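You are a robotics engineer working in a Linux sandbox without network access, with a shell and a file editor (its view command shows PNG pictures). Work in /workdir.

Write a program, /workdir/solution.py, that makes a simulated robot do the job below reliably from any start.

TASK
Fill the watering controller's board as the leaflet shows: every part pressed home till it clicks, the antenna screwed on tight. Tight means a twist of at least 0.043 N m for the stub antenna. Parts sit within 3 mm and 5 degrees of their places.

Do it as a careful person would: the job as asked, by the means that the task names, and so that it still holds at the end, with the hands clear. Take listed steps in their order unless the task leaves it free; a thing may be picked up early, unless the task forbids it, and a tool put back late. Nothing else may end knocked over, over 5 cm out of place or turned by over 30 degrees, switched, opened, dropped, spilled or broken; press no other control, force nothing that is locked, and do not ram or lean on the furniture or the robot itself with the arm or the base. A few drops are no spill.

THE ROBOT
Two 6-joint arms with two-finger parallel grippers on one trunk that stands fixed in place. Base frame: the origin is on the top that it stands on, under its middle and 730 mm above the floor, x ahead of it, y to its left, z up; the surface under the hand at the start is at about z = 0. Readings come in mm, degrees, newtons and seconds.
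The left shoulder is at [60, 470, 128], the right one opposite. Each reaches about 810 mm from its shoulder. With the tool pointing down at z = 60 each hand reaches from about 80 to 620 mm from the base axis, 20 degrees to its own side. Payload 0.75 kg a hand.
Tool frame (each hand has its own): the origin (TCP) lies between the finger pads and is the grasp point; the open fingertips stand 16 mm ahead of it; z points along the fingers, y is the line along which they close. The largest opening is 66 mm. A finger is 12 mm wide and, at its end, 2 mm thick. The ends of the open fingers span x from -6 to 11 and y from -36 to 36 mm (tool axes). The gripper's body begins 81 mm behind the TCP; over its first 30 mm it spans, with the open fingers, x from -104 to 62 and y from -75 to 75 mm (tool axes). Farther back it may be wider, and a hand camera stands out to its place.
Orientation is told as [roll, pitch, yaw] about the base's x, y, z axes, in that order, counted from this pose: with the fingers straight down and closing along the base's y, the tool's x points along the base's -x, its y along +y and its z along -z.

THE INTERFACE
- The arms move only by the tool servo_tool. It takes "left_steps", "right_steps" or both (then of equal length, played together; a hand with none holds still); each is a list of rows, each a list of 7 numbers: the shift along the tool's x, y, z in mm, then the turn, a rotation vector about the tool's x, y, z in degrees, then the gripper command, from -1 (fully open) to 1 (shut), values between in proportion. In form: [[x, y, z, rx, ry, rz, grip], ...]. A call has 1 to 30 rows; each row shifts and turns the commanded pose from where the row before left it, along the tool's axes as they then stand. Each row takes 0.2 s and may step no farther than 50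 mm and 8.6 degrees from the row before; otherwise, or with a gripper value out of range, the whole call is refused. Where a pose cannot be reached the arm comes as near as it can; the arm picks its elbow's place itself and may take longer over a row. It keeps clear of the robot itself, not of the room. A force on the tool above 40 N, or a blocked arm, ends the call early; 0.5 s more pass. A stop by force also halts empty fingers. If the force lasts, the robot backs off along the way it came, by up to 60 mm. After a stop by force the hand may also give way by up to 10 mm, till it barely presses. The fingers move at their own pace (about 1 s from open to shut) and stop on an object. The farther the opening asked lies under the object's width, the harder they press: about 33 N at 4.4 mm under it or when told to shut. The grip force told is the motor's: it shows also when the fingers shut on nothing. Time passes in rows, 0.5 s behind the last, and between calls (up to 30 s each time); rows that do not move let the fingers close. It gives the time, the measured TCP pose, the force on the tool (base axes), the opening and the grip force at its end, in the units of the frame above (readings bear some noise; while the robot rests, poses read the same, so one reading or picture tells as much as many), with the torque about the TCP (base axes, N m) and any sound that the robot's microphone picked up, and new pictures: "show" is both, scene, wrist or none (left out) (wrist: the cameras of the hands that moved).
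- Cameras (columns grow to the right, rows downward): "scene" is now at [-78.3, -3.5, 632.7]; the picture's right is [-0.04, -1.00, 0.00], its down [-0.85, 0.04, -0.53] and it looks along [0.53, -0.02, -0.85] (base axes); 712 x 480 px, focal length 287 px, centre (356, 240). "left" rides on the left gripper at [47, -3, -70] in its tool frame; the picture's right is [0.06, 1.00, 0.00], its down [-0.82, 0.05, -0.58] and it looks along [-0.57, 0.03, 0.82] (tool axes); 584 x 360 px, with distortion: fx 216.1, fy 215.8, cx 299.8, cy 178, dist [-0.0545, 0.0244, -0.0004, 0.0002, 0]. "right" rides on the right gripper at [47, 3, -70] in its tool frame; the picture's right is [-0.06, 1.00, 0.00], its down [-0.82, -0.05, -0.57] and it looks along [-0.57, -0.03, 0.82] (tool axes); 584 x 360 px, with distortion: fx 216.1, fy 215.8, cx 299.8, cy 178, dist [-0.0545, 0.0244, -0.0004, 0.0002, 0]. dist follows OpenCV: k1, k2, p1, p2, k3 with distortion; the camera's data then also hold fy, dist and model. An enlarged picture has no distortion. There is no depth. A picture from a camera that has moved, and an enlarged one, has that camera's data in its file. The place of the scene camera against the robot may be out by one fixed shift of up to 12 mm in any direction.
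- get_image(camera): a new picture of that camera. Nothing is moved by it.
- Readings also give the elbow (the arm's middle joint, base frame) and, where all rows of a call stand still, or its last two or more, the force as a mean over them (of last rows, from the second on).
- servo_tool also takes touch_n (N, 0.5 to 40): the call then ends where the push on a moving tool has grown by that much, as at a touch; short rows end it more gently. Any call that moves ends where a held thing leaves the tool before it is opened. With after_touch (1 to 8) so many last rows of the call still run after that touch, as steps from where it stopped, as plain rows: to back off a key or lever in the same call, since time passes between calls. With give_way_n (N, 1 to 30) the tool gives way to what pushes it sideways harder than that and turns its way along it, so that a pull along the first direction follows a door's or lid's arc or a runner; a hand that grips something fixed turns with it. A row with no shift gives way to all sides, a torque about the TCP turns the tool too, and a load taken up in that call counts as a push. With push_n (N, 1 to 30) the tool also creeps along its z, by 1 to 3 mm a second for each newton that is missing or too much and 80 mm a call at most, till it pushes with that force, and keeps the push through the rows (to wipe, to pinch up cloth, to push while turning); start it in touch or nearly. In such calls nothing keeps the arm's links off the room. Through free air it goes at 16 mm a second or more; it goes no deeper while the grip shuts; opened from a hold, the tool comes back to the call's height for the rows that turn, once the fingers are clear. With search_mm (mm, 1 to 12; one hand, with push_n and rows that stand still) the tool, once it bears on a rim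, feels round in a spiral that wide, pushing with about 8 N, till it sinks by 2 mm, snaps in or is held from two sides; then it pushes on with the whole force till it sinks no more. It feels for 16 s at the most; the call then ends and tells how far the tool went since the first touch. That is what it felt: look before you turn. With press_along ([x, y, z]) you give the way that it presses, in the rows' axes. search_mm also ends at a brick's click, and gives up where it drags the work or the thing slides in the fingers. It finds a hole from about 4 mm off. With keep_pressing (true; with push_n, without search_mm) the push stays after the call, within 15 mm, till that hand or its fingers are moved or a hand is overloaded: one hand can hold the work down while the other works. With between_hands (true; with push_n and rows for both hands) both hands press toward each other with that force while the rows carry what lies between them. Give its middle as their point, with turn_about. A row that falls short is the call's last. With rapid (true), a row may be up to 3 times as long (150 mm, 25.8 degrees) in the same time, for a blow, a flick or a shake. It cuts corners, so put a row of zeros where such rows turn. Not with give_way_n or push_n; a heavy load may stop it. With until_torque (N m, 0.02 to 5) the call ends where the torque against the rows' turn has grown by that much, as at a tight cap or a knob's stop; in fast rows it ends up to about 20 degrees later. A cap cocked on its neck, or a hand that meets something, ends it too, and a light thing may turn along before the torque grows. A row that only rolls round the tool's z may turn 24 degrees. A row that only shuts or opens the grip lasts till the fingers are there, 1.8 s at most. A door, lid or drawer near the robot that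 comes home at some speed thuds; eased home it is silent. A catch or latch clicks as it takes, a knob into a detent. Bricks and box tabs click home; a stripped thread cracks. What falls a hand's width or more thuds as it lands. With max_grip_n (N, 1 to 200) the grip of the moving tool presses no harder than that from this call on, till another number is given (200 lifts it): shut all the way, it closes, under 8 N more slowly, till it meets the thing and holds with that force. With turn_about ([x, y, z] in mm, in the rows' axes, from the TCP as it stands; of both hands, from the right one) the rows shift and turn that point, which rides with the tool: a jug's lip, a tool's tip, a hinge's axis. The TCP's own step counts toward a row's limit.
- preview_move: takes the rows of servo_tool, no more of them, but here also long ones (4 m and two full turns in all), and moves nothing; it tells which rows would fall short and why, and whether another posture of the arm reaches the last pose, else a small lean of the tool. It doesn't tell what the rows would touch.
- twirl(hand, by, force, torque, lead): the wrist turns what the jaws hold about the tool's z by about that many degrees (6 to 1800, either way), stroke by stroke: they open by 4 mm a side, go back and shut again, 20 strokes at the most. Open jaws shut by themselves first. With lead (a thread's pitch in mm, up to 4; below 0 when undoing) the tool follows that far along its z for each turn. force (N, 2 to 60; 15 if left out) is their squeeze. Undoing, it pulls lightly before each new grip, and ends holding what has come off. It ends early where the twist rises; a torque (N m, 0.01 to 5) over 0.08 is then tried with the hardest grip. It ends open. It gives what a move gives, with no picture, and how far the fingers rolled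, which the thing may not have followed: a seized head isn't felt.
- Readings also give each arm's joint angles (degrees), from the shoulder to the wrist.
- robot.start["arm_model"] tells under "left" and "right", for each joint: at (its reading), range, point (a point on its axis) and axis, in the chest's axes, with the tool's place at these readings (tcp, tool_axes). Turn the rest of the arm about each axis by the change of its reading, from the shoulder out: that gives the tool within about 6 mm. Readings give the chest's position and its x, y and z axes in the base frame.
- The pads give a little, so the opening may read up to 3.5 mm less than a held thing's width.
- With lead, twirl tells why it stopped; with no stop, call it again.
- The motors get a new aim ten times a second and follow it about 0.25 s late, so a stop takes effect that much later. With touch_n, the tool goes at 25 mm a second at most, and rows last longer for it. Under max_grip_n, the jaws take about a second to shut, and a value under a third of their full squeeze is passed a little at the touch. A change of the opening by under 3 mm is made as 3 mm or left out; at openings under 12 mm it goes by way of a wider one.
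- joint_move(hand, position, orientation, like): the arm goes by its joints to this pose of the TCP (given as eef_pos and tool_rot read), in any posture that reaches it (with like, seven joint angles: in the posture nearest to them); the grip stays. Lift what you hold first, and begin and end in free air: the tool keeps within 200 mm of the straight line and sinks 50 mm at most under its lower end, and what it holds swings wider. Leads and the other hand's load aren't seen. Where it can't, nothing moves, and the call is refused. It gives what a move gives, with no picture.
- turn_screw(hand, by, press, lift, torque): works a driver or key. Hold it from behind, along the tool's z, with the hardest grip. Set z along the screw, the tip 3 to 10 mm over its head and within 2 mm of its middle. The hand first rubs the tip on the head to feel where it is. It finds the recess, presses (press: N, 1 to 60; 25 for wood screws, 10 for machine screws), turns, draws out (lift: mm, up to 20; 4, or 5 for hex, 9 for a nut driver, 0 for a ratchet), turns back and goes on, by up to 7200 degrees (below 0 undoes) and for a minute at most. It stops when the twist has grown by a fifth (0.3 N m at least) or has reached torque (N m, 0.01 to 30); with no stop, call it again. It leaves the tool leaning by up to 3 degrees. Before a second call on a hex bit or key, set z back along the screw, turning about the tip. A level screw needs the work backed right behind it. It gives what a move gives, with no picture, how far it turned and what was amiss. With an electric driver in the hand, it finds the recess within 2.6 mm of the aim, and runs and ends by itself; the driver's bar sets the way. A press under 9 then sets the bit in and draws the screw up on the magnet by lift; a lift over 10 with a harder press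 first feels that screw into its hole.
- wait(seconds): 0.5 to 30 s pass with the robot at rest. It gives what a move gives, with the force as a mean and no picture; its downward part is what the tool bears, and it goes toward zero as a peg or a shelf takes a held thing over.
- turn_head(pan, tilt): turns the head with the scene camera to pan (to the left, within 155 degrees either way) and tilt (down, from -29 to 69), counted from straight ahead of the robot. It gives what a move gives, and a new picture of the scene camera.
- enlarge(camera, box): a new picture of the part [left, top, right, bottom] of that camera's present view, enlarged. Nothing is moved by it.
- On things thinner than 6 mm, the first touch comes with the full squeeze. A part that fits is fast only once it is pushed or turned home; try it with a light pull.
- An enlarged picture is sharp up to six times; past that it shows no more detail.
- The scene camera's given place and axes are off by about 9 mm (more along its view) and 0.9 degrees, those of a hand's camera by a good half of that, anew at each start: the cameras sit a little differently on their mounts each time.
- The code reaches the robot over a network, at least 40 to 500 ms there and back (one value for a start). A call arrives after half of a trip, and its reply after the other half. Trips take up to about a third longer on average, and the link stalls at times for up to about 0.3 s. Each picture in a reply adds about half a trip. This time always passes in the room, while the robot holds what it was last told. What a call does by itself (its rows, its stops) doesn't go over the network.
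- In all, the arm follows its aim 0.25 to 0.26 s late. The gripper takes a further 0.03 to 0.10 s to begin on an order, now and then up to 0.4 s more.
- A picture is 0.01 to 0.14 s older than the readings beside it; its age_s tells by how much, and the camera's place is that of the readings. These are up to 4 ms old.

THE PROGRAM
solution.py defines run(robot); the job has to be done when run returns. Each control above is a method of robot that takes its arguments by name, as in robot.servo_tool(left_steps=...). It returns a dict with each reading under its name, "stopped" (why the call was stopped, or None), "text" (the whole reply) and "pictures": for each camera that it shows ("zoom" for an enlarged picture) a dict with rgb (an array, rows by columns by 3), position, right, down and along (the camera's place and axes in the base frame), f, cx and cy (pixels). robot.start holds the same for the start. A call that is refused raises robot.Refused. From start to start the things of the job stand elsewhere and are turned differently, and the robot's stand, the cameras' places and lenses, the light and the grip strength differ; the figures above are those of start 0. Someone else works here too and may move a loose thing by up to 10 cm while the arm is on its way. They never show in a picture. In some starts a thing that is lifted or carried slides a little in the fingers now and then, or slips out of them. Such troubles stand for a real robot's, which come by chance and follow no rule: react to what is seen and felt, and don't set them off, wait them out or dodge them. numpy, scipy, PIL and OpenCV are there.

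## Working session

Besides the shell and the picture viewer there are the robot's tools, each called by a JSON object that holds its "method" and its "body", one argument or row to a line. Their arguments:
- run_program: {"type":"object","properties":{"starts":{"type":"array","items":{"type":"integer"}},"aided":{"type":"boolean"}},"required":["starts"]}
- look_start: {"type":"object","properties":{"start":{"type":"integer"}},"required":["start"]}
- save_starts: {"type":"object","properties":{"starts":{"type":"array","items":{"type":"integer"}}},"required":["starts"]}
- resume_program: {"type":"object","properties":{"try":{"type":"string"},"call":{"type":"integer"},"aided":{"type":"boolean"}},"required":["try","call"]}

Start 0 reads:
time: 0.0
left_eef_pos: [347.4, 56.8, 221.4]
left_tool_rot: [0.9, 0.6, -0.3]
left_force: [1.0, 0.1, -0.2]
left_ft_torque: [0.04, 0.02, 0.0]
left_finger_gap: 66.0
left_finger_force: 0.0
left_joint angles: [55.2, 34.1, 0.0, 40.8, 0.0, 106.2, 54.8]
left_elbow: [184.0, 292.0, 343.2]
right_eef_pos: [300.8, -184.1, 261.3]
right_tool_rot: [-0.5, 0.5, 0.3]
right_force: [0.0, 0.9, 0.7]
right_ft_torque: [-0.06, 0.01, -0.03]
right_finger_gap: 66.0
right_finger_force: 0.0
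right_joint angles: [49.8, 3.7, 0.0, 79.1, 0.1, 97.9, 49.5]
right_elbow: [111.0, -409.9, 424.1]
chest position: [0.0, 0.2, 127.9]
chest axes: [[1.0, 0.0004, 0.0], [-0.0004, 1.0, 0.0], [0.0, 0.0, 1.0]]
head pan, tilt: [-2.4, 58.1]
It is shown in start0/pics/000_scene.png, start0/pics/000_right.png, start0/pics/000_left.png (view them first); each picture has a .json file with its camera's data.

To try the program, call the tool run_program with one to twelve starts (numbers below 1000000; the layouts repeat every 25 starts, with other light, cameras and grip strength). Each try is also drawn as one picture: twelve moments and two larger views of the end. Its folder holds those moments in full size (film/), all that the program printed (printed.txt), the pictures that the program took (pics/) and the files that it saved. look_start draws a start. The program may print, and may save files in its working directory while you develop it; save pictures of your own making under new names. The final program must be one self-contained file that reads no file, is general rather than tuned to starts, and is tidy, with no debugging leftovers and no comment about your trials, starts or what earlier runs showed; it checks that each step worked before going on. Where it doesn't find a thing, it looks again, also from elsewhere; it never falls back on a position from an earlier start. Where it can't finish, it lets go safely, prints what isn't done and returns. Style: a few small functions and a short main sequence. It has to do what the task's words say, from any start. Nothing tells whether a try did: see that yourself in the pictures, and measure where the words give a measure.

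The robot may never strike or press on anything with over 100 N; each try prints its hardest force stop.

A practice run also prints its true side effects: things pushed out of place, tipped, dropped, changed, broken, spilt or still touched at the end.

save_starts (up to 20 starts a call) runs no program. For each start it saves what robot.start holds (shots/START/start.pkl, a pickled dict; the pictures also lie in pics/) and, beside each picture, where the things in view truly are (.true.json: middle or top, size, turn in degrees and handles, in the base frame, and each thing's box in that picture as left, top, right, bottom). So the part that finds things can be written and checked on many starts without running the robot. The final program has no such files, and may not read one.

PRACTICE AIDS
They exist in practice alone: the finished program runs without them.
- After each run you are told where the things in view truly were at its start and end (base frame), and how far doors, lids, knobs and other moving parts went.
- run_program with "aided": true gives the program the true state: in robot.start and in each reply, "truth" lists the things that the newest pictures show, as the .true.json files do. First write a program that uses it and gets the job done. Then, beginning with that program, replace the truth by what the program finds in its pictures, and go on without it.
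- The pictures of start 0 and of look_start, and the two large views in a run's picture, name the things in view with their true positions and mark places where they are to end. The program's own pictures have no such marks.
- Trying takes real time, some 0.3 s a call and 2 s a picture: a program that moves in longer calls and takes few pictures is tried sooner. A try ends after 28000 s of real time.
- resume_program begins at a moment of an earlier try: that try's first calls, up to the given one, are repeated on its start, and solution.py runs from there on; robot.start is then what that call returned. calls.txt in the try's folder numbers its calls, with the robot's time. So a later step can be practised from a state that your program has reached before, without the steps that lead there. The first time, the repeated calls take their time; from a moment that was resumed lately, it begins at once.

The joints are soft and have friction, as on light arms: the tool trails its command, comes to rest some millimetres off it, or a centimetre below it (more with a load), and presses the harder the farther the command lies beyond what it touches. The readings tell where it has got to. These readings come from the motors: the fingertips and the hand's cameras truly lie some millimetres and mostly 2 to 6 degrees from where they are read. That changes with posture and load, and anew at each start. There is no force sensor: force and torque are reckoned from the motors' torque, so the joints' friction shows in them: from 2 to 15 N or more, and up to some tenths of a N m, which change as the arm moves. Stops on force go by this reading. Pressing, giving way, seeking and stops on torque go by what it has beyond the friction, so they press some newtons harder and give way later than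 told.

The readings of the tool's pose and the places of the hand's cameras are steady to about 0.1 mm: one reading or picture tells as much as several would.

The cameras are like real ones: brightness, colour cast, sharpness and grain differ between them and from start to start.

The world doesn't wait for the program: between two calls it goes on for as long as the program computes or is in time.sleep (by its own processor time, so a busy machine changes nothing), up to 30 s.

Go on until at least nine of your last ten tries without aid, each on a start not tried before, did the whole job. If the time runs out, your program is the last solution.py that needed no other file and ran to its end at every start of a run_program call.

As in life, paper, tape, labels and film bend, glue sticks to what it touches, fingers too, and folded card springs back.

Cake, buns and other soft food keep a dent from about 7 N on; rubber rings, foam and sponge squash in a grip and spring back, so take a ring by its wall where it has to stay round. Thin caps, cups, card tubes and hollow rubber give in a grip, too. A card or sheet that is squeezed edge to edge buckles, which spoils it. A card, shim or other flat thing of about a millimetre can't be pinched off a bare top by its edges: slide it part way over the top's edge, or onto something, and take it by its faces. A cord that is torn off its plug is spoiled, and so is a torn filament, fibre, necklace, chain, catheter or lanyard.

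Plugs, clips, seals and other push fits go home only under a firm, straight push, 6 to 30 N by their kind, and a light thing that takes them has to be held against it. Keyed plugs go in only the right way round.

```bash
cd /workdir; ls -laR . | head -50; cat start0/pics/*.json
```

```text
.:
total 16
drwxr-xr-x  4 agent agent 4096 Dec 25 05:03 .
drwxr-xr-x 22 root  root  4096 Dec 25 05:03 ..
drwxr-xr-x  2 agent agent 4096 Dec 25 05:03 pics
drwxr-xr-x  3 agent agent 4096 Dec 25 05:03 start0

./pics:
total 8
drwxr-xr-x 2 agent agent 4096 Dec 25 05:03 .
drwxr-xr-x 4 agent agent 4096 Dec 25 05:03 ..

./start0:
total 12
drwxr-xr-x 3 agent agent 4096 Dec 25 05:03 .
drwxr-xr-x 4 agent agent 4096 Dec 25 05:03 ..
drwxr-xr-x 2 agent agent 4096 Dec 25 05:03 pics

./start0/pics:
total 1008
drwxr-xr-x 2 agent agent   4096 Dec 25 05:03 .
drwxr-xr-x 3 agent agent   4096 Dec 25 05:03 ..
-rw-r--r-- 1 agent agent    273 Jan  1  1970 000_left.json
-rw-r--r-- 1 agent agent 273149 Jan  1  1970 000_left.png
-rw-r--r-- 1 agent agent    275 Jan  1  1970 000_right.json
-rw-r--r-- 1 agent agent 287697 Jan  1  1970 000_right.png
-rw-r--r-- 1 agent agent    195 Jan  1  1970 000_scene.json
-rw-r--r-- 1 agent agent 444178 Jan  1  1970 000_scene.png
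{"position": [300.7, 53.5, 293.2], "right": [-0.0537, 0.9984, 0.0159], "down": [0.8229, 0.0353, 0.5671], "along": [0.5656, 0.0435, -0.8235], "f": 216.1, "cx": 299.8, "cy": 178.0, "fy": 215.8, "dist": [-0.0545, 0.0244, -0.0004, 0.0002, 0], "model": "radial", "age_s": 0.047}{"position": [254.5, -180.3, 331.1], "right": [0.0544, 0.9985, -0.0087], "down": [0.8225, -0.0399, 0.5675], "along": [0.5662, -0.038, -0.8233], "f": 216.1, "cx": 299.8, "cy": 178.0, "fy": 215.8, "dist": [-0.0545, 0.0244, -0.0004, 0.0002, 0], "model": "radial", "age_s": 0.02}{"position": [-78.3, -3.5, 632.7], "right": [-0.0415, -0.9991, 0.0], "down": [-0.8486, 0.0353, -0.5279], "along": [0.5274, -0.0219, -0.8493], "f": 287.4, "cx": 356.0, "cy": 240.0, "age_s": 0.048}
```

View /workdir/start0/pics/000_scene.png

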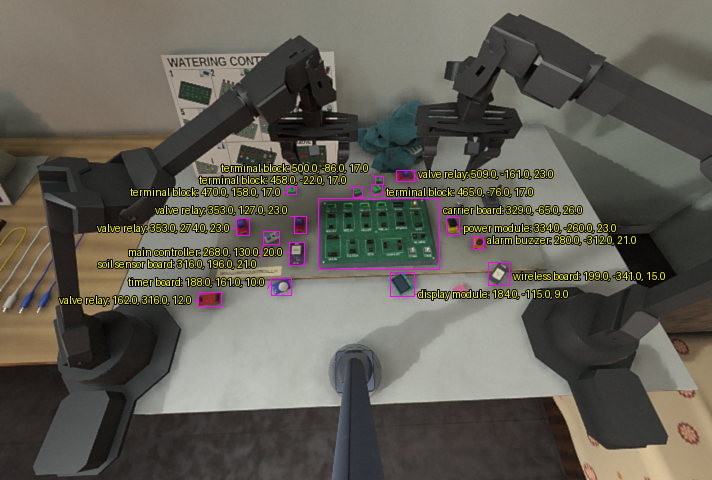

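View /workdir/start0/pics/000_right.png

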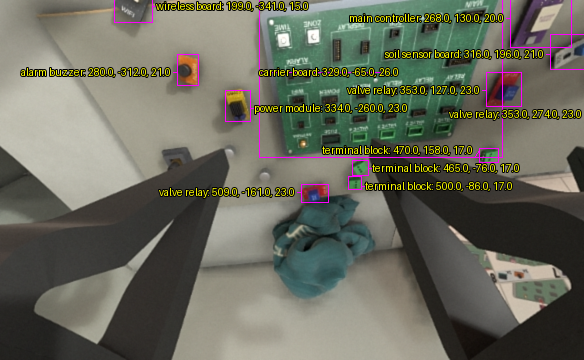

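View /workdir/start0/pics/000_left.png

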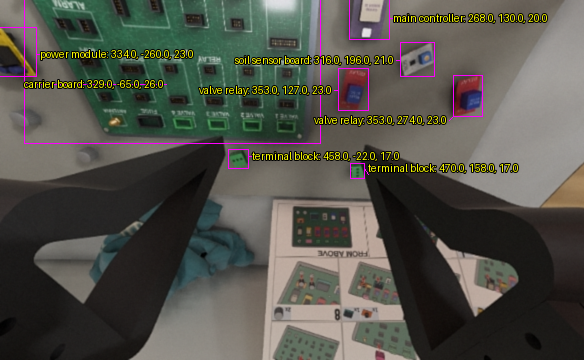

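{"method": "save_starts", "body": {
  "starts": [0,1,2,3,4,5,6,7,8,9,10,11,12,13,14,15,16,17,18,19]
}}

```text
shots/0: start.pkl, pics/000_scene.true.json, pics/000_right.true.json, pics/000_left.true.json
shots/1: start.pkl, pics/000_scene.true.json, pics/000_right.true.json, pics/000_left.true.json
shots/2: start.pkl, pics/000_scene.true.json, pics/000_right.true.json, pics/000_left.true.json
shots/3: start.pkl, pics/000_scene.true.json, pics/000_right.true.json, pics/000_left.true.json
shots/4: start.pkl, pics/000_scene.true.json, pics/000_right.true.json, pics/000_left.true.json
shots/5: start.pkl, pics/000_scene.true.json, pics/000_right.true.json, pics/000_left.true.json
shots/6: start.pkl, pics/000_scene.true.json, pics/000_right.true.json, pics/000_left.true.json
shots/7: start.pkl, pics/000_scene.true.json, pics/000_right.true.json, pics/000_left.true.json
shots/8: start.pkl, pics/000_scene.true.json, pics/000_right.true.json, pics/000_left.true.json
shots/9: start.pkl, pics/000_scene.true.json, pics/000_right.true.json, pics/000_left.true.json
shots/10: start.pkl, pics/000_scene.true.json, pics/000_right.true.json, pics/000_left.true.json
shots/11: start.pkl, pics/000_scene.true.json, pics/000_right.true.json, pics/000_left.true.json
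shots/12: start.pkl, pics/000_scene.true.json, pics/000_right.true.json, pics/000_left.true.json
shots/13: start.pkl, pics/000_scene.true.json, pics/000_right.true.json, pics/000_left.true.json
shots/14: start.pkl, pics/000_scene.true.json, pics/000_right.true.json, pics/000_left.true.json
shots/15: start.pkl, pics/000_scene.true.json, pics/000_right.true.json, pics/000_left.true.json
shots/16: start.pkl, pics/000_scene.true.json, pics/000_right.true.json, pics/000_left.true.json
shots/17: start.pkl, pics/000_scene.true.json, pics/000_right.true.json, pics/000_left.true.json
shots/18: start.pkl, pics/000_scene.true.json, pics/000_right.true.json, pics/000_left.true.json
shots/19: start.pkl, pics/000_scene.true.json, pics/000_right.true.json, pics/000_left.true.json
```

{"method": "look_start", "body": {
  "start": 1
}}

```text
time: 0.0
left_eef_pos: [319.4, 150.3, 267.0]
left_tool_rot: [0.7, 0.6, -0.3]
left_force: [0.2, 0.0, 0.3]
left_ft_torque: [-0.01, -0.01, -0.02]
left_finger_gap: 65.9
left_finger_force: 0.0
left_joint angles: [50.9, 12.0, 0.0, 66.9, 0.0, 102.0, 50.6]
left_elbow: [136.0, 376.1, 409.1]
right_eef_pos: [328.3, -129.1, 244.4]
right_tool_rot: [-0.8, 0.6, 0.2]
right_force: [0.3, 0.2, 1.3]
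right_ft_torque: [0.0, -0.01, 0.0]
right_finger_gap: 65.9
right_finger_force: 0.1
right_joint angles: [51.8, 16.2, 0.0, 65.3, 0.0, 99.5, 51.5]
right_elbow: [147.1, -359.0, 399.9]
chest position: [0.1, 0.1, 127.9]
chest axes: [[1.0, 0.0, 0.0], [0.0, 1.0, 0.0], [0.0, 0.0, 1.0]]
head pan, tilt: [10.7, 62.3]
pictures: runs/002_start1/pics/000_scene.png, runs/002_start1/pics/000_right.png, runs/002_start1/pics/000_left.png
```

{"method": "save_starts", "body": {
  "starts": [20,21,22,23,24]
}}

```text
shots/20: start.pkl, pics/000_scene.true.json, pics/000_right.true.json, pics/000_left.true.json
shots/21: start.pkl, pics/000_scene.true.json, pics/000_right.true.json, pics/000_left.true.json
shots/22: start.pkl, pics/000_scene.true.json, pics/000_right.true.json, pics/000_left.true.json
shots/23: start.pkl, pics/000_scene.true.json, pics/000_right.true.json, pics/000_left.true.json
shots/24: start.pkl, pics/000_scene.true.json, pics/000_right.true.json, pics/000_left.true.json
```

```bash
cd /workdir; cat shots/0/pics/000_scene.true.json; echo; nproc; free -g; python3 -c "
import pickle,sys
print(sys.version)
import cv2, scipy, numpy; print(cv2.__version__, scipy.__version__, numpy.__version__)
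s=pickle.load(open('shots/0/start.pkl','rb'))
for k,v in s.items():
    if k!='pictures': print(k,v)
for k,v in s['pictures'].items(): print(k,{a:(b if a!='rgb' else b.shape) for a,b in v.items()})
"; pip list 2>/dev/null
```

```text
{"time_s": 0.0, "things": [{"name": "carrier board", "centre": [329.0, -65.0, 26.0], "size": [286.0, 200.0, 30.0], "yaw": -90.0, "tilt": 0, "foot_top_z": [11.0, 41.0], "box": [318, 198, 439, 269]}, {"name": "valve relay", "centre": [353.0, 127.0, 23.0], "size": [26.0, 46.0, 24.0], "yaw": -95.0, "tilt": 0, "foot_top_z": [11.0, 35.0], "box": [294, 216, 306, 233]}, {"name": "terminal block", "centre": [470.0, 158.0, 17.0], "size": [20.0, 12.0, 21.0], "yaw": 10.0, "tilt": 90, "foot_top_z": [11.0, 23.0], "box": [287, 186, 296, 194]}, {"name": "valve relay", "centre": [162.0, 316.0, 12.0], "size": [26.0, 46.0, 24.0], "yaw": 6.0, "tilt": 180, "foot_top_z": [0.0, 24.0], "box": [198, 292, 221, 306]}, {"name": "terminal block", "centre": [458.0, -22.0, 17.0], "size": [20.0, 12.0, 21.0], "yaw": -71.0, "tilt": 90, "foot_top_z": [11.0, 23.0], "box": [353, 187, 362, 197]}, {"name": "valve relay", "centre": [353.0, 274.0, 23.0], "size": [26.0, 46.0, 24.0], "yaw": -70.0, "tilt": 0, "foot_top_z": [11.0, 35.0], "box": [236, 218, 249, 235]}, {"name": "terminal block", "centre": [465.0, -76.0, 17.0], "size": [20.0, 12.0, 21.0], "yaw": 29.0, "tilt": 90, "foot_top_z": [11.0, 23.0], "box": [371, 184, 382, 194]}, {"name": "valve relay", "centre": [509.0, -161.0, 23.0], "size": [26.0, 46.0, 24.0], "yaw": -171.0, "tilt": 0, "foot_top_z": [11.0, 35.0], "box": [396, 170, 414, 181]}, {"name": "terminal block", "centre": [500.0, -86.0, 17.0], "size": [20.0, 12.0, 21.0], "yaw": 178.0, "tilt": 90, "foot_top_z": [11.0, 23.0], "box": [375, 176, 383, 184]}, {"name": "power module",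 "centre": [334.0, -260.0, 23.0], "size": [24.0, 42.0, 23.0], "yaw": -88.0, "tilt": 0, "foot_top_z": [11.0, 34.0], "box": [446, 217, 459, 234]}, {"name": "wireless board", "centre": [199.0, -341.0, 15.0], "size": [26.0, 48.0, 18.0], "yaw": 49.0, "tilt": 17, "foot_top_z": [-1.0, 31.0], "box": [488, 262, 509, 285]}, {"name": "main controller", "centre": [268.0, 130.0, 20.0], "size": [34.0, 60.0, 18.0], "yaw": -89.0, "tilt": 0, "foot_top_z": [11.0, 29.0], "box": [289, 242, 304, 265]}, {"name": "timer board", "centre": [188.0, 161.0, 10.0], "size": [26.0, 38.0, 18.0], "yaw": -158.0, "tilt": 41, "foot_top_z": [-6.0, 27.0], "box": [271, 278, 291, 295]}, {"name": "soil sensor board", "centre": [316.0, 196.0, 21.0], "size": [22.0, 34.0, 19.0], "yaw": 29.0, "tilt": 0, "foot_top_z": [11.0, 30.0], "box": [263, 231, 279, 244]}, {"name": "display module", "centre": [184.0, -115.0, 9.0], "size": [46.0, 38.0, 17.0], "yaw": 28.0, "tilt": 7, "foot_top_z": [-2.0, 20.0], "box": [390, 272, 414, 296]}, {"name": "alarm buzzer", "centre": [280.0, -312.0, 21.0], "size": [32.0, 22.0, 20.0], "yaw": 159.0, "tilt": 0, "foot_top_z": [11.0, 31.0], "box": [473, 236, 483, 249]}]}
2
               total        used        free      shared  buff/cache   available
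Mem:               3           0           3           0           0           3
Swap:              0           0           0
3.13.15 (main, Aug  5 2026, 12:25:43) [GCC 15.3.0]
4.12.0 1.16.1 2.3.5
stopped None
text time: 0.0
left_eef_pos: [347.4, 56.8, 221.4]
left_tool_rot: [0.9, 0.6, -0.3]
left_force: [1.0, 0.1, -0.2]
left_ft_torque: [0.04, 0.02, 0.0]
left_finger_gap: 66.0
left_finger_force: 0.0
left_joint angles: [55.2, 34.1, 0.0, 40.8, 0.0, 106.2, 54.8]
left_elbow: [184.0, 292.0, 343.2]
right_eef_pos: [300.8, -184.1, 261.3]
right_tool_rot: [-0.5, 0.5, 0.3]
right_force: [0.0, 0.9, 0.7]
right_ft_torque: [-0.06, 0.01, -0.03]
right_finger_gap: 66.0
right_finger_force: 0.0
right_joint angles: [49.8, 3.7, 0.0, 79.1, 0.1, 97.9, 49.5]
right_elbow: [111.0, -409.9, 424.1]
chest position: [0.0, 0.2, 127.9]
chest axes: [[1.0, 0.0004, 0.0], [-0.0004, 1.0, 0.0], [0.0, 0.0, 1.0]]
head pan, tilt: [-2.4, 58.1]
time 0.0
left_eef_pos [347.4, 56.8, 221.4]
left_tool_rot [0.9, 0.6, -0.3]
left_force [1.0, 0.1, -0.2]
left_ft_torque [0.04, 0.02, 0.0]
left_finger_gap 66.0
left_finger_force 0.0
left_joint angles [55.2, 34.1, 0.0, 40.8, 0.0, 106.2, 54.8]
left_elbow [184.0, 292.0, 343.2]
right_eef_pos [300.8, -184.1, 261.3]
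right_tool_rot [-0.5, 0.5, 0.3]
right_force [0.0, 0.9, 0.7]
right_ft_torque [-0.06, 0.01, -0.03]
right_finger_gap 66.0
right_finger_force 0.0
right_joint angles [49.8, 3.7, 0.0, 79.1, 0.1, 97.9, 49.5]
right_elbow [111.0, -409.9, 424.1]
chest position [0.0, 0.2, 127.9]
chest axes [[1.0, 0.0004, 0.0], [-0.0004, 1.0, 0.0], [0.0, 0.0, 1.0]]
head pan, tilt [-2.4, 58.1]
arm_model {'left': {'at': [55.15, 34.08, 0.0, 40.85, 0.02, 106.16, 54.77], 'range': [[-175.0, 175.0], [-104.0, 70.0], [0.0, 0.0], [2.0, 178.0], [-175.0, 175.0], [-105.0, 126.0], [-175.0, 175.0]], 'point': [[60.0, 470.0, -48.0], [60.0, 470.0, 0.0], [60.0, 470.0, 0.0], [184.2, 291.6, 215.2], [294.6, 133.1, 267.2], [349.7, 53.8, 293.2], [348.6, 55.4, 188.4]], 'axis': [[0.0, 0.0, -1.0], [0.8207, 0.5714, 0.0], [0.0, 0.0, 0.0], [0.8207, 0.5714, 0.0], [-0.5517, 0.7925, -0.2601], [0.8207, 0.5713, -0.0003], [0.0111, -0.0154, 0.9998]], 'slides': [False, False, False, False, False, False, False], 'tcp': [347.6, 56.9, 93.5], 'tool_axes': [[-0.9999, 0.0058, 0.0104], [0.006, 0.9999, 0.0154], [-0.0103, 0.0154, -0.9998]]}, 'right': {'at': [49.81, 3.67, 0.0, 79.14, 0.14, 97.93, 49.46], 'range': [[-175.0, 175.0], [-104.0, 70.0], [0.0, 0.0], [2.0, 178.0], [-175.0, 175.0], [-105.0, 126.0], [-175.0, 175.0]], 'point': [[60.0, -470.0, -48.0], [60.0, -470.0, 0.0], [60.0, -470.0, 0.0], [110.8, -409.9, 295.6], [238.8, -258.3, 320.6], [302.8, -182.6, 333.1], [301.8, -183.4, 228.4]], 'axis': [[0.0, 0.0, 1.0], [-0.7639, 0.6454, 0.0], [0.0, 0.0, 0.0], [-0.7639, 0.6454, 0.0], [0.6403, 0.7579, 0.1251], [-0.7641, 0.6451, 0.0025], [-0.0102, -0.0083, -0.9999]], 'slides': [False, False, False, False, False, False, False], 'tcp': [300.9, -184.2, 133.4], 'tool_axes': [[-0.9999, -0.0056, 0.0095], [-0.0057, 1.0, -0.0082], [-0.0094, -0.0083, -0.9999]]}}
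scene {'position': array([-78.3,  -3.5, 632.7]), 'right': array([-0.0415, -0.9991,  0.    ]), 'down': array([-0.8486,  0.0353, -0.5279]), 'along': array([ 0.5274, -0.0219, -0.8493]), 'f': 287.4, 'cx': 356.0, 'cy': 240.0, 'age_s': 0.048, 'rgb': (480, 712, 3)}
right {'position': array([ 254.5, -180.3,  331.1]), 'right': array([ 0.0544,  0.9985, -0.0087]), 'down': array([ 0.8225, -0.0399,  0.5675]), 'along': array([ 0.5662, -0.038 , -0.8233]), 'f': 216.1, 'cx': 299.8, 'cy': 178.0, 'fy': 215.8, 'dist': array([-0.0545,  0.0244, -0.0004,  0.0002,  0.    ]), 'model': 'radial', 'age_s': 0.02, 'rgb': (360, 584, 3)}
left {'position': array([300.7,  53.5, 293.2]), 'right': array([-0.0537,  0.9984,  0.0159]), 'down': array([0.8229, 0.0353, 0.5671]), 'along': array([ 0.5656,  0.0435, -0.8235]), 'f': 216.1, 'cx': 299.8, 'cy': 178.0, 'fy': 215.8, 'dist': array([-0.0545,  0.0244, -0.0004,  0.0002,  0.    ]), 'model': 'radial', 'age_s': 0.047, 'rgb': (360, 584, 3)}
```

View /workdir/runs/002_start1/pics/000_scene.png

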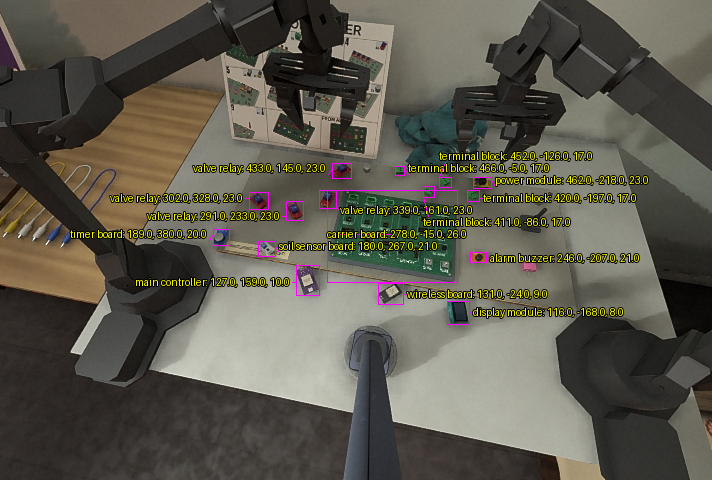

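```bash
cd /workdir; python3 -c "
import json
for s in range(25):
    seen={}
    for c in ['scene','left','right']:
        d=json.load(open(f'shots/{s}/pics/000_{c}.true.json'))
        for t in d['things']:
            seen[(t['name'],tuple(t['centre']))]=t
    print('---',s)
    for k,t in sorted(seen.items()):
        print('  %-20s'%t['name'],t['centre'],t['size'],t['yaw'],t['tilt'],t['foot_top_z'],{a:b for a,b in t.items() if a not in ['name','centre','size','yaw','tilt','foot_top_z','box']} or '')
" > truth_all.txt; head -150 truth_all.txt
```

```text
--- 0
  alarm buzzer         [280.0, -312.0, 21.0] [32.0, 22.0, 20.0] 159.0 0 [11.0, 31.0] 
  carrier board        [329.0, -65.0, 26.0] [286.0, 200.0, 30.0] -90.0 0 [11.0, 41.0] 
  display module       [184.0, -115.0, 9.0] [46.0, 38.0, 17.0] 28.0 7 [-2.0, 20.0] 
  main controller      [268.0, 130.0, 20.0] [34.0, 60.0, 18.0] -89.0 0 [11.0, 29.0] 
  power module         [334.0, -260.0, 23.0] [24.0, 42.0, 23.0] -88.0 0 [11.0, 34.0] 
  soil sensor board    [316.0, 196.0, 21.0] [22.0, 34.0, 19.0] 29.0 0 [11.0, 30.0] 
  terminal block       [458.0, -22.0, 17.0] [20.0, 12.0, 21.0] -71.0 90 [11.0, 23.0] 
  terminal block       [465.0, -76.0, 17.0] [20.0, 12.0, 21.0] 29.0 90 [11.0, 23.0] 
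  terminal block       [470.0, 158.0, 17.0] [20.0, 12.0, 21.0] 10.0 90 [11.0, 23.0] 
  terminal block       [500.0, -86.0, 17.0] [20.0, 12.0, 21.0] 178.0 90 [11.0, 23.0] 
  timer board          [188.0, 161.0, 10.0] [26.0, 38.0, 18.0] -158.0 41 [-6.0, 27.0] 
  valve relay          [162.0, 316.0, 12.0] [26.0, 46.0, 24.0] 6.0 180 [0.0, 24.0] 
  valve relay          [353.0, 127.0, 23.0] [26.0, 46.0, 24.0] -95.0 0 [11.0, 35.0] 
  valve relay          [353.0, 274.0, 23.0] [26.0, 46.0, 24.0] -70.0 0 [11.0, 35.0] 
  valve relay          [509.0, -161.0, 23.0] [26.0, 46.0, 24.0] -171.0 0 [11.0, 35.0] 
  wireless board       [199.0, -341.0, 15.0] [26.0, 48.0, 18.0] 49.0 17 [-1.0, 31.0] 
--- 1
  alarm buzzer         [246.0, -207.0, 21.0] [32.0, 22.0, 20.0] 96.0 0 [11.0, 31.0] 
  carrier board        [278.0, -15.0, 26.0] [286.0, 200.0, 30.0] -90.0 0 [11.0, 41.0] 
  display module       [116.0, -168.0, 8.0] [46.0, 38.0, 17.0] -169.0 0 [0.0, 17.0] 
  main controller      [127.0, 159.0, 10.0] [34.0, 60.0, 18.0] 123.0 2 [0.0, 21.0] 
  power module         [462.0, -218.0, 23.0] [24.0, 42.0, 23.0] 5.0 0 [11.0, 34.0] 
  soil sensor board    [180.0, 267.0, 21.0] [22.0, 34.0, 19.0] -32.0 0 [11.0, 30.0] 
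  terminal block       [411.0, -86.0, 17.0] [20.0, 12.0, 21.0] -114.0 90 [11.0, 23.0] 
  terminal block       [420.0, -197.0, 17.0] [20.0, 12.0, 21.0] 122.0 90 [11.0, 23.0] 
  terminal block       [452.0, -126.0, 17.0] [20.0, 12.0, 21.0] -139.0 90 [11.0, 23.0] 
  terminal block       [466.0, -5.0, 17.0] [20.0, 12.0, 21.0] 16.0 90 [11.0, 23.0] 
  timer board          [189.0, 380.0, 20.0] [26.0, 38.0, 18.0] 93.0 0 [11.0, 29.0] 
  valve relay          [291.0, 233.0, 23.0] [26.0, 46.0, 24.0] 127.0 0 [11.0, 35.0] 
  valve relay          [302.0, 328.0, 23.0] [26.0, 46.0, 24.0] 145.0 0 [11.0, 35.0] 
  valve relay          [339.0, 161.0, 23.0] [26.0, 46.0, 24.0] -100.0 0 [11.0, 35.0] 
  valve relay          [433.0, 145.0, 23.0] [26.0, 46.0, 24.0] -133.0 0 [11.0, 35.0] 
  wireless board       [131.0, -24.0, 9.0] [26.0, 48.0, 18.0] -139.0 0 [0.0, 18.0] 
--- 2
  alarm buzzer         [164.0, -65.0, 10.0] [32.0, 22.0, 20.0] -64.0 0 [0.0, 20.0] 
  carrier board        [328.0, 35.0, 26.0] [286.0, 200.0, 30.0] -90.0 0 [11.0, 41.0] 
  display module       [173.0, -157.0, 8.0] [46.0, 38.0, 17.0] -151.0 0 [0.0, 17.0] 
  main controller      [179.0, 118.0, 10.0] [34.0, 60.0, 18.0] -37.0 5 [-1.0, 21.0] 
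  power module         [472.0, -122.0, 23.0] [24.0, 42.0, 23.0] -165.0 0 [11.0, 34.0] 
  soil sensor board    [233.0, 258.0, 21.0] [22.0, 34.0, 19.0] -116.0 0 [11.0, 30.0] 
  terminal block       [380.0, -170.0, 17.0] [20.0, 12.0, 21.0] -1.0 90 [11.0, 23.0] 
  terminal block       [448.0, -15.0, 17.0] [20.0, 12.0, 21.0] 88.0 90 [11.0, 23.0] 
  terminal block       [491.0, 217.0, 17.0] [20.0, 12.0, 21.0] -73.0 90 [11.0, 23.0] 
  terminal block       [492.0, 27.0, 17.0] [20.0, 12.0, 21.0] -118.0 90 [11.0, 23.0] 
  timer board          [276.0, 422.0, 20.0] [26.0, 38.0, 18.0] -5.0 0 [11.0, 29.0] 
  valve relay          [164.0, 362.0, 12.0] [26.0, 46.0, 24.0] -152.0 0 [0.0, 24.0] 
  valve relay          [241.0, 319.0, 23.0] [26.0, 46.0, 24.0] -8.0 0 [11.0, 35.0] 
  valve relay          [336.0, 244.0, 23.0] [26.0, 46.0, 24.0] -31.0 0 [11.0, 35.0] 
  valve relay          [432.0, 227.0, 23.0] [26.0, 46.0, 24.0] -87.0 0 [11.0, 35.0] 
  wireless board       [263.0, -287.0, 20.0] [26.0, 48.0, 18.0] -165.0 0 [11.0, 29.0] 
--- 3
  alarm buzzer         [269.0, -347.0, 21.0] [32.0, 22.0, 20.0] -18.0 0 [11.0, 31.0] 
  carrier board        [278.0, -15.0, 26.0] [286.0, 200.0, 30.0] -90.0 0 [11.0, 41.0] 
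  display module       [110.0, -299.0, 8.0] [46.0, 38.0, 17.0] 20.0 0 [0.0, 17.0] 
  main controller      [118.0, 63.0, 9.0] [34.0, 60.0, 18.0] 12.0 0 [0.0, 18.0] 
  power module         [320.0, -220.0, 23.0] [24.0, 42.0, 23.0] 38.0 0 [11.0, 34.0] 
  soil sensor board    [262.0, 373.0, 21.0] [22.0, 34.0, 19.0] 60.0 0 [11.0, 30.0] 
  terminal block       [392.0, 195.0, 17.0] [20.0, 12.0, 21.0] -9.0 90 [11.0, 23.0] 
  terminal block       [447.0, 15.0, 17.0] [20.0, 12.0, 21.0] 136.0 90 [11.0, 23.0] 
  terminal block       [460.0, -22.0, 17.0] [20.0, 12.0, 21.0] 136.0 90 [11.0, 23.0] 
  terminal block       [469.0, -98.0, 17.0] [20.0, 12.0, 21.0] 35.0 90 [11.0, 23.0] 
  timer board          [137.0, 326.0, 9.0] [26.0, 38.0, 18.0] -13.0 0 [0.0, 18.0] 
  valve relay          [174.0, 241.0, 23.0] [26.0, 46.0, 24.0] -27.0 0 [11.0, 35.0] 
  valve relay          [265.0, 300.0, 23.0] [26.0, 46.0, 24.0] 32.0 0 [11.0, 35.0] 
  valve relay          [304.0, 177.0, 23.0] [26.0, 46.0, 24.0] -95.0 0 [11.0, 35.0] 
  valve relay          [446.0, 150.0, 23.0] [26.0, 46.0, 24.0] 20.0 0 [11.0, 35.0] 
  wireless board       [115.0, -219.0, 9.0] [26.0, 48.0, 18.0] -136.0 0 [0.0, 18.0] 
--- 4
  alarm buzzer         [288.0, -344.0, 21.0] [32.0, 22.0, 20.0] -107.0 0 [11.0, 31.0] 
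  carrier board        [279.0, -15.0, 26.0] [286.0, 200.0, 30.0] -90.0 0 [11.0, 41.0] 
  display module       [229.0, -241.0, 19.0] [46.0, 38.0, 17.0] 82.0 0 [11.0, 28.0] 
  main controller      [121.0, 145.0, 9.0] [34.0, 60.0, 18.0] -128.0 0 [0.0, 18.0] 
  power module         [450.0, -116.0, 23.0] [24.0, 42.0, 23.0] 147.0 0 [11.0, 34.0] 
  soil sensor board    [205.0, 342.0, 21.0] [22.0, 34.0, 19.0] 170.0 0 [11.0, 30.0] 
  terminal block       [398.0, -232.0, 17.0] [20.0, 12.0, 21.0] -19.0 90 [11.0, 23.0] 
  terminal block       [424.0, 16.0, 17.0] [20.0, 12.0, 21.0] -130.0 90 [11.0, 23.0] 
  terminal block       [446.0, -27.0, 17.0] [20.0, 12.0, 21.0] -170.0 90 [11.0, 23.0] 
  terminal block       [468.0, 17.0, 17.0] [20.0, 12.0, 21.0] 178.0 90 [11.0, 23.0] 
  timer board          [284.0, 372.0, 20.0] [26.0, 38.0, 18.0] -28.0 0 [11.0, 29.0] 
  valve relay          [135.0, 252.0, 12.0] [26.0, 46.0, 24.0] 17.0 0 [0.0, 24.0] 
  valve relay          [218.0, 211.0, 23.0] [26.0, 46.0, 24.0] 135.0 0 [11.0, 35.0] 
  valve relay          [401.0, 170.0, 23.0] [26.0, 46.0, 24.0] 154.0 0 [11.0, 35.0] 
  valve relay          [456.0, 137.0, 23.0] [26.0, 46.0, 24.0] 174.0 0 [11.0, 35.0] 
  wireless board       [132.0, -304.0, 10.0] [26.0, 48.0, 18.0] 78.0 38 [-7.0, 26.0] 
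--- 5
  alarm buzzer         [189.0, -271.0, 9.0] [32.0, 22.0, 20.0] -27.0 49 [-6.0, 24.0] 
  carrier board        [328.0, -65.0, 26.0] [286.0, 200.0, 30.0] -90.0 0 [11.0, 41.0] 
  display module       [167.0, -327.0, 8.0] [46.0, 38.0, 17.0] -8.0 0 [0.0, 17.0] 
  main controller      [156.0, 15.0, 9.0] [34.0, 60.0, 18.0] -97.0 0 [0.0, 18.0] 
  power module         [368.0, -277.0, 23.0] [24.0, 42.0, 23.0] -28.0 0 [11.0, 34.0] 
  soil sensor board    [343.0, 353.0, 10.0] [22.0, 34.0, 19.0] -73.0 61 [-4.0, 24.0] 
  terminal block       [449.0, -131.0, 17.0] [20.0, 12.0, 21.0] 99.0 90 [11.0, 23.0] 
  terminal block       [488.0, -4.0, 17.0] [20.0, 12.0, 21.0] -135.0 90 [11.0, 23.0] 
  terminal block       [497.0, 36.0, 17.0] [20.0, 12.0, 21.0] -178.0 90 [11.0, 23.0] 
  terminal block       [519.0, -174.0, 17.0] [20.0, 12.0, 21.0] -171.0 90 [11.0, 23.0] 
  timer board          [210.0, 190.0, 15.0] [26.0, 38.0, 18.0] 54.0 27 [-3.0, 33.0] 
  valve relay          [271.0, 138.0, 23.0] [26.0, 46.0, 24.0] -82.0 0 [11.0, 35.0] 
  valve relay          [324.0, 189.0, 23.0] [26.0, 46.0, 24.0] -97.0 0 [11.0, 35.0] 
  valve relay          [409.0, 116.0, 23.0] [26.0, 46.0, 24.0] -50.0 0 [11.0, 35.0] 
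  valve relay          [475.0, 127.0, 23.0] [26.0, 46.0, 24.0] 153.0 0 [11.0, 35.0] 
  wireless board       [358.0, -347.0, 20.0] [26.0, 48.0, 18.0] -159.0 0 [11.0, 29.0] 
--- 6
  alarm buzzer         [312.0, -278.0, 21.0] [32.0, 22.0, 20.0] 175.0 0 [11.0, 31.0] 
  carrier board        [329.0, -15.0, 26.0] [286.0, 200.0, 30.0] -90.0 0 [11.0, 41.0] 
  display module       [240.0, -335.0, 19.0] [46.0, 38.0, 17.0] 86.0 0 [11.0, 28.0] 
  main controller      [268.0, 180.0, 20.0] [34.0, 60.0, 18.0] -89.0 0 [11.0, 29.0] 
  power module         [334.0, -210.0, 23.0] [24.0, 42.0, 23.0] -88.0 0 [11.0, 34.0] 
  soil sensor board    [347.0, 374.0, 21.0] [22.0, 34.0, 19.0] -90.0 0 [11.0, 30.0] 
  terminal block       [471.0, 47.0, 17.0] [20.0, 12.0, 21.0] -163.0 90 [11.0, 23.0] 
  terminal block       [473.0, -132.0, 17.0] [20.0, 12.0, 21.0] 128.0 90 [11.0, 23.0] 
  terminal block       [508.0, 135.0, 17.0] [20.0, 12.0, 21.0] 93.0 90 [11.0, 23.0] 
  terminal block       [516.0, 193.0, 17.0] [20.0, 12.0, 21.0] 23.0 90 [11.0, 23.0] 
  timer board          [196.0, 271.0, 15.0] [26.0, 38.0, 18.0] -86.0 24 [-1.0, 31.0] 
  valve relay          [197.0, 362.0, 18.0] [26.0, 46.0, 24.0] 109.0 18 [-1.0, 36.0] 
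  valve relay          [267.0, 241.0, 23.0] [26.0, 46.0, 24.0] 52.0 0 [11.0, 35.0] 
  valve relay          [353.0, 177.0, 23.0] [26.0, 46.0, 24.0] -95.0 0 [11.0, 35.0] 
  valve relay          [458.0, 198.0, 23.0] [26.0, 46.0, 24.0] 53.0 0 [11.0, 35.0] 
  wireless board       [344.0, -343.0, 20.0] [26.0, 48.0, 18.0] 170.0 0 [11.0, 29.0] 
--- 7
  alarm buzzer         [303.0, -333.0, 21.0] [32.0, 22.0, 20.0] -38.0 0 [11.0, 31.0] 
  carrier board        [278.0, -15.0, 26.0] [286.0, 200.0, 30.0] -90.0 0 [11.0, 41.0] 
  display module       [113.0, -310.0, 8.0] [46.0, 38.0, 17.0] 178.0 0 [0.0, 17.0] 
  main controller      [204.0, 178.0, 20.0] [34.0, 60.0, 18.0] 73.0 0 [11.0, 29.0] 
  power module         [266.0, -225.0, 23.0] [24.0, 42.0, 23.0] -125.0 0 [11.0, 34.0] 
  soil sensor board    [133.0, 359.0, 10.0] [22.0, 34.0, 19.0] 21.0 61 [-4.0, 24.0] 
  terminal block       [351.0, 160.0, 17.0] [20.0, 12.0, 21.0] -121.0 90 [11.0, 23.0] 
  terminal block       [413.0, -239.0, 17.0] [20.0, 12.0, 21.0] 13.0 90 [11.0, 23.0] 
  terminal block       [414.0, -137.0, 17.0] [20.0, 12.0, 21.0] -114.0 90 [11.0, 23.0] 
  terminal block       [438.0, 166.0, 17.0] [20.0, 12.0, 21.0] -153.0 90 [11.0, 23.0] 
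  timer board          [130.0, 257.0, 9.0] [26.0, 38.0, 18.0] -150.0 0 [0.0, 18.0] 
  valve relay          [263.0, 374.0, 23.0] [26.0, 46.0, 24.0] -68.0 0 [11.0, 35.0] 
  valve relay          [284.0, 166.0, 23.0] [26.0, 46.0, 24.0] -175.0 0 [11.0, 35.0] 
  valve relay          [306.0, 264.0, 23.0] [26.0, 46.0, 24.0] 76.0 0 [11.0, 35.0] 
  valve relay          [452.0, 14.0, 23.0] [26.0, 46.0, 24.0] 55.0 0 [11.0, 35.0] 
  wireless board       [128.0, -112.0, 9.0] [26.0, 48.0, 18.0] 6.0 0 [0.0, 18.0] 
--- 8
  alarm buzzer         [107.0, -178.0, 10.0] [32.0, 22.0, 20.0] -16.0 0 [0.0, 20.0] 
  carrier board        [278.0, -15.0, 26.0] [286.0, 200.0, 30.0] -90.0 0 [11.0, 41.0] 
  display module       [135.0, 37.0, 9.0] [46.0, 38.0, 17.0] 32.0 7 [-2.0, 20.0] 
  main controller      [127.0, 96.0, 10.0] [34.0, 60.0, 18.0] -70.0 6 [-1.0, 21.0] 
  power module         [284.0, -210.0, 23.0] [24.0, 42.0, 23.0] -88.0 0 [11.0, 34.0] 
  soil sensor board    [122.0, 270.0, 10.0] [22.0, 34.0, 19.0] 95.0 0 [0.0, 19.0] 
  terminal block       [401.0, 111.0, 17.0] [20.0, 12.0, 21.0] 64.0 90 [11.0, 23.0] 
  terminal block       [407.0, -81.0, 17.0] [20.0, 12.0, 21.0] 173.0 90 [11.0, 23.0] 
  terminal block       [436.0, -136.0, 17.0] [20.0, 12.0, 21.0] -46.0 90 [11.0, 23.0] 
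  terminal block       [466.0, -178.0, 17.0] [20.0, 12.0, 21.0] 4.0 90 [11.0, 23.0] 
  timer board          [299.0, 351.0, 20.0] [26.0, 38.0, 18.0] 81.0 0 [11.0, 29.0] 
  valve relay          [155.0, 222.0, 18.0] [26.0, 46.0, 24.0] 105.0 18 [-1.0, 36.0] 
  valve relay          [295.0, 215.0, 23.0] [26.0, 46.0, 24.0] -52.0 0 [11.0, 35.0] 
```

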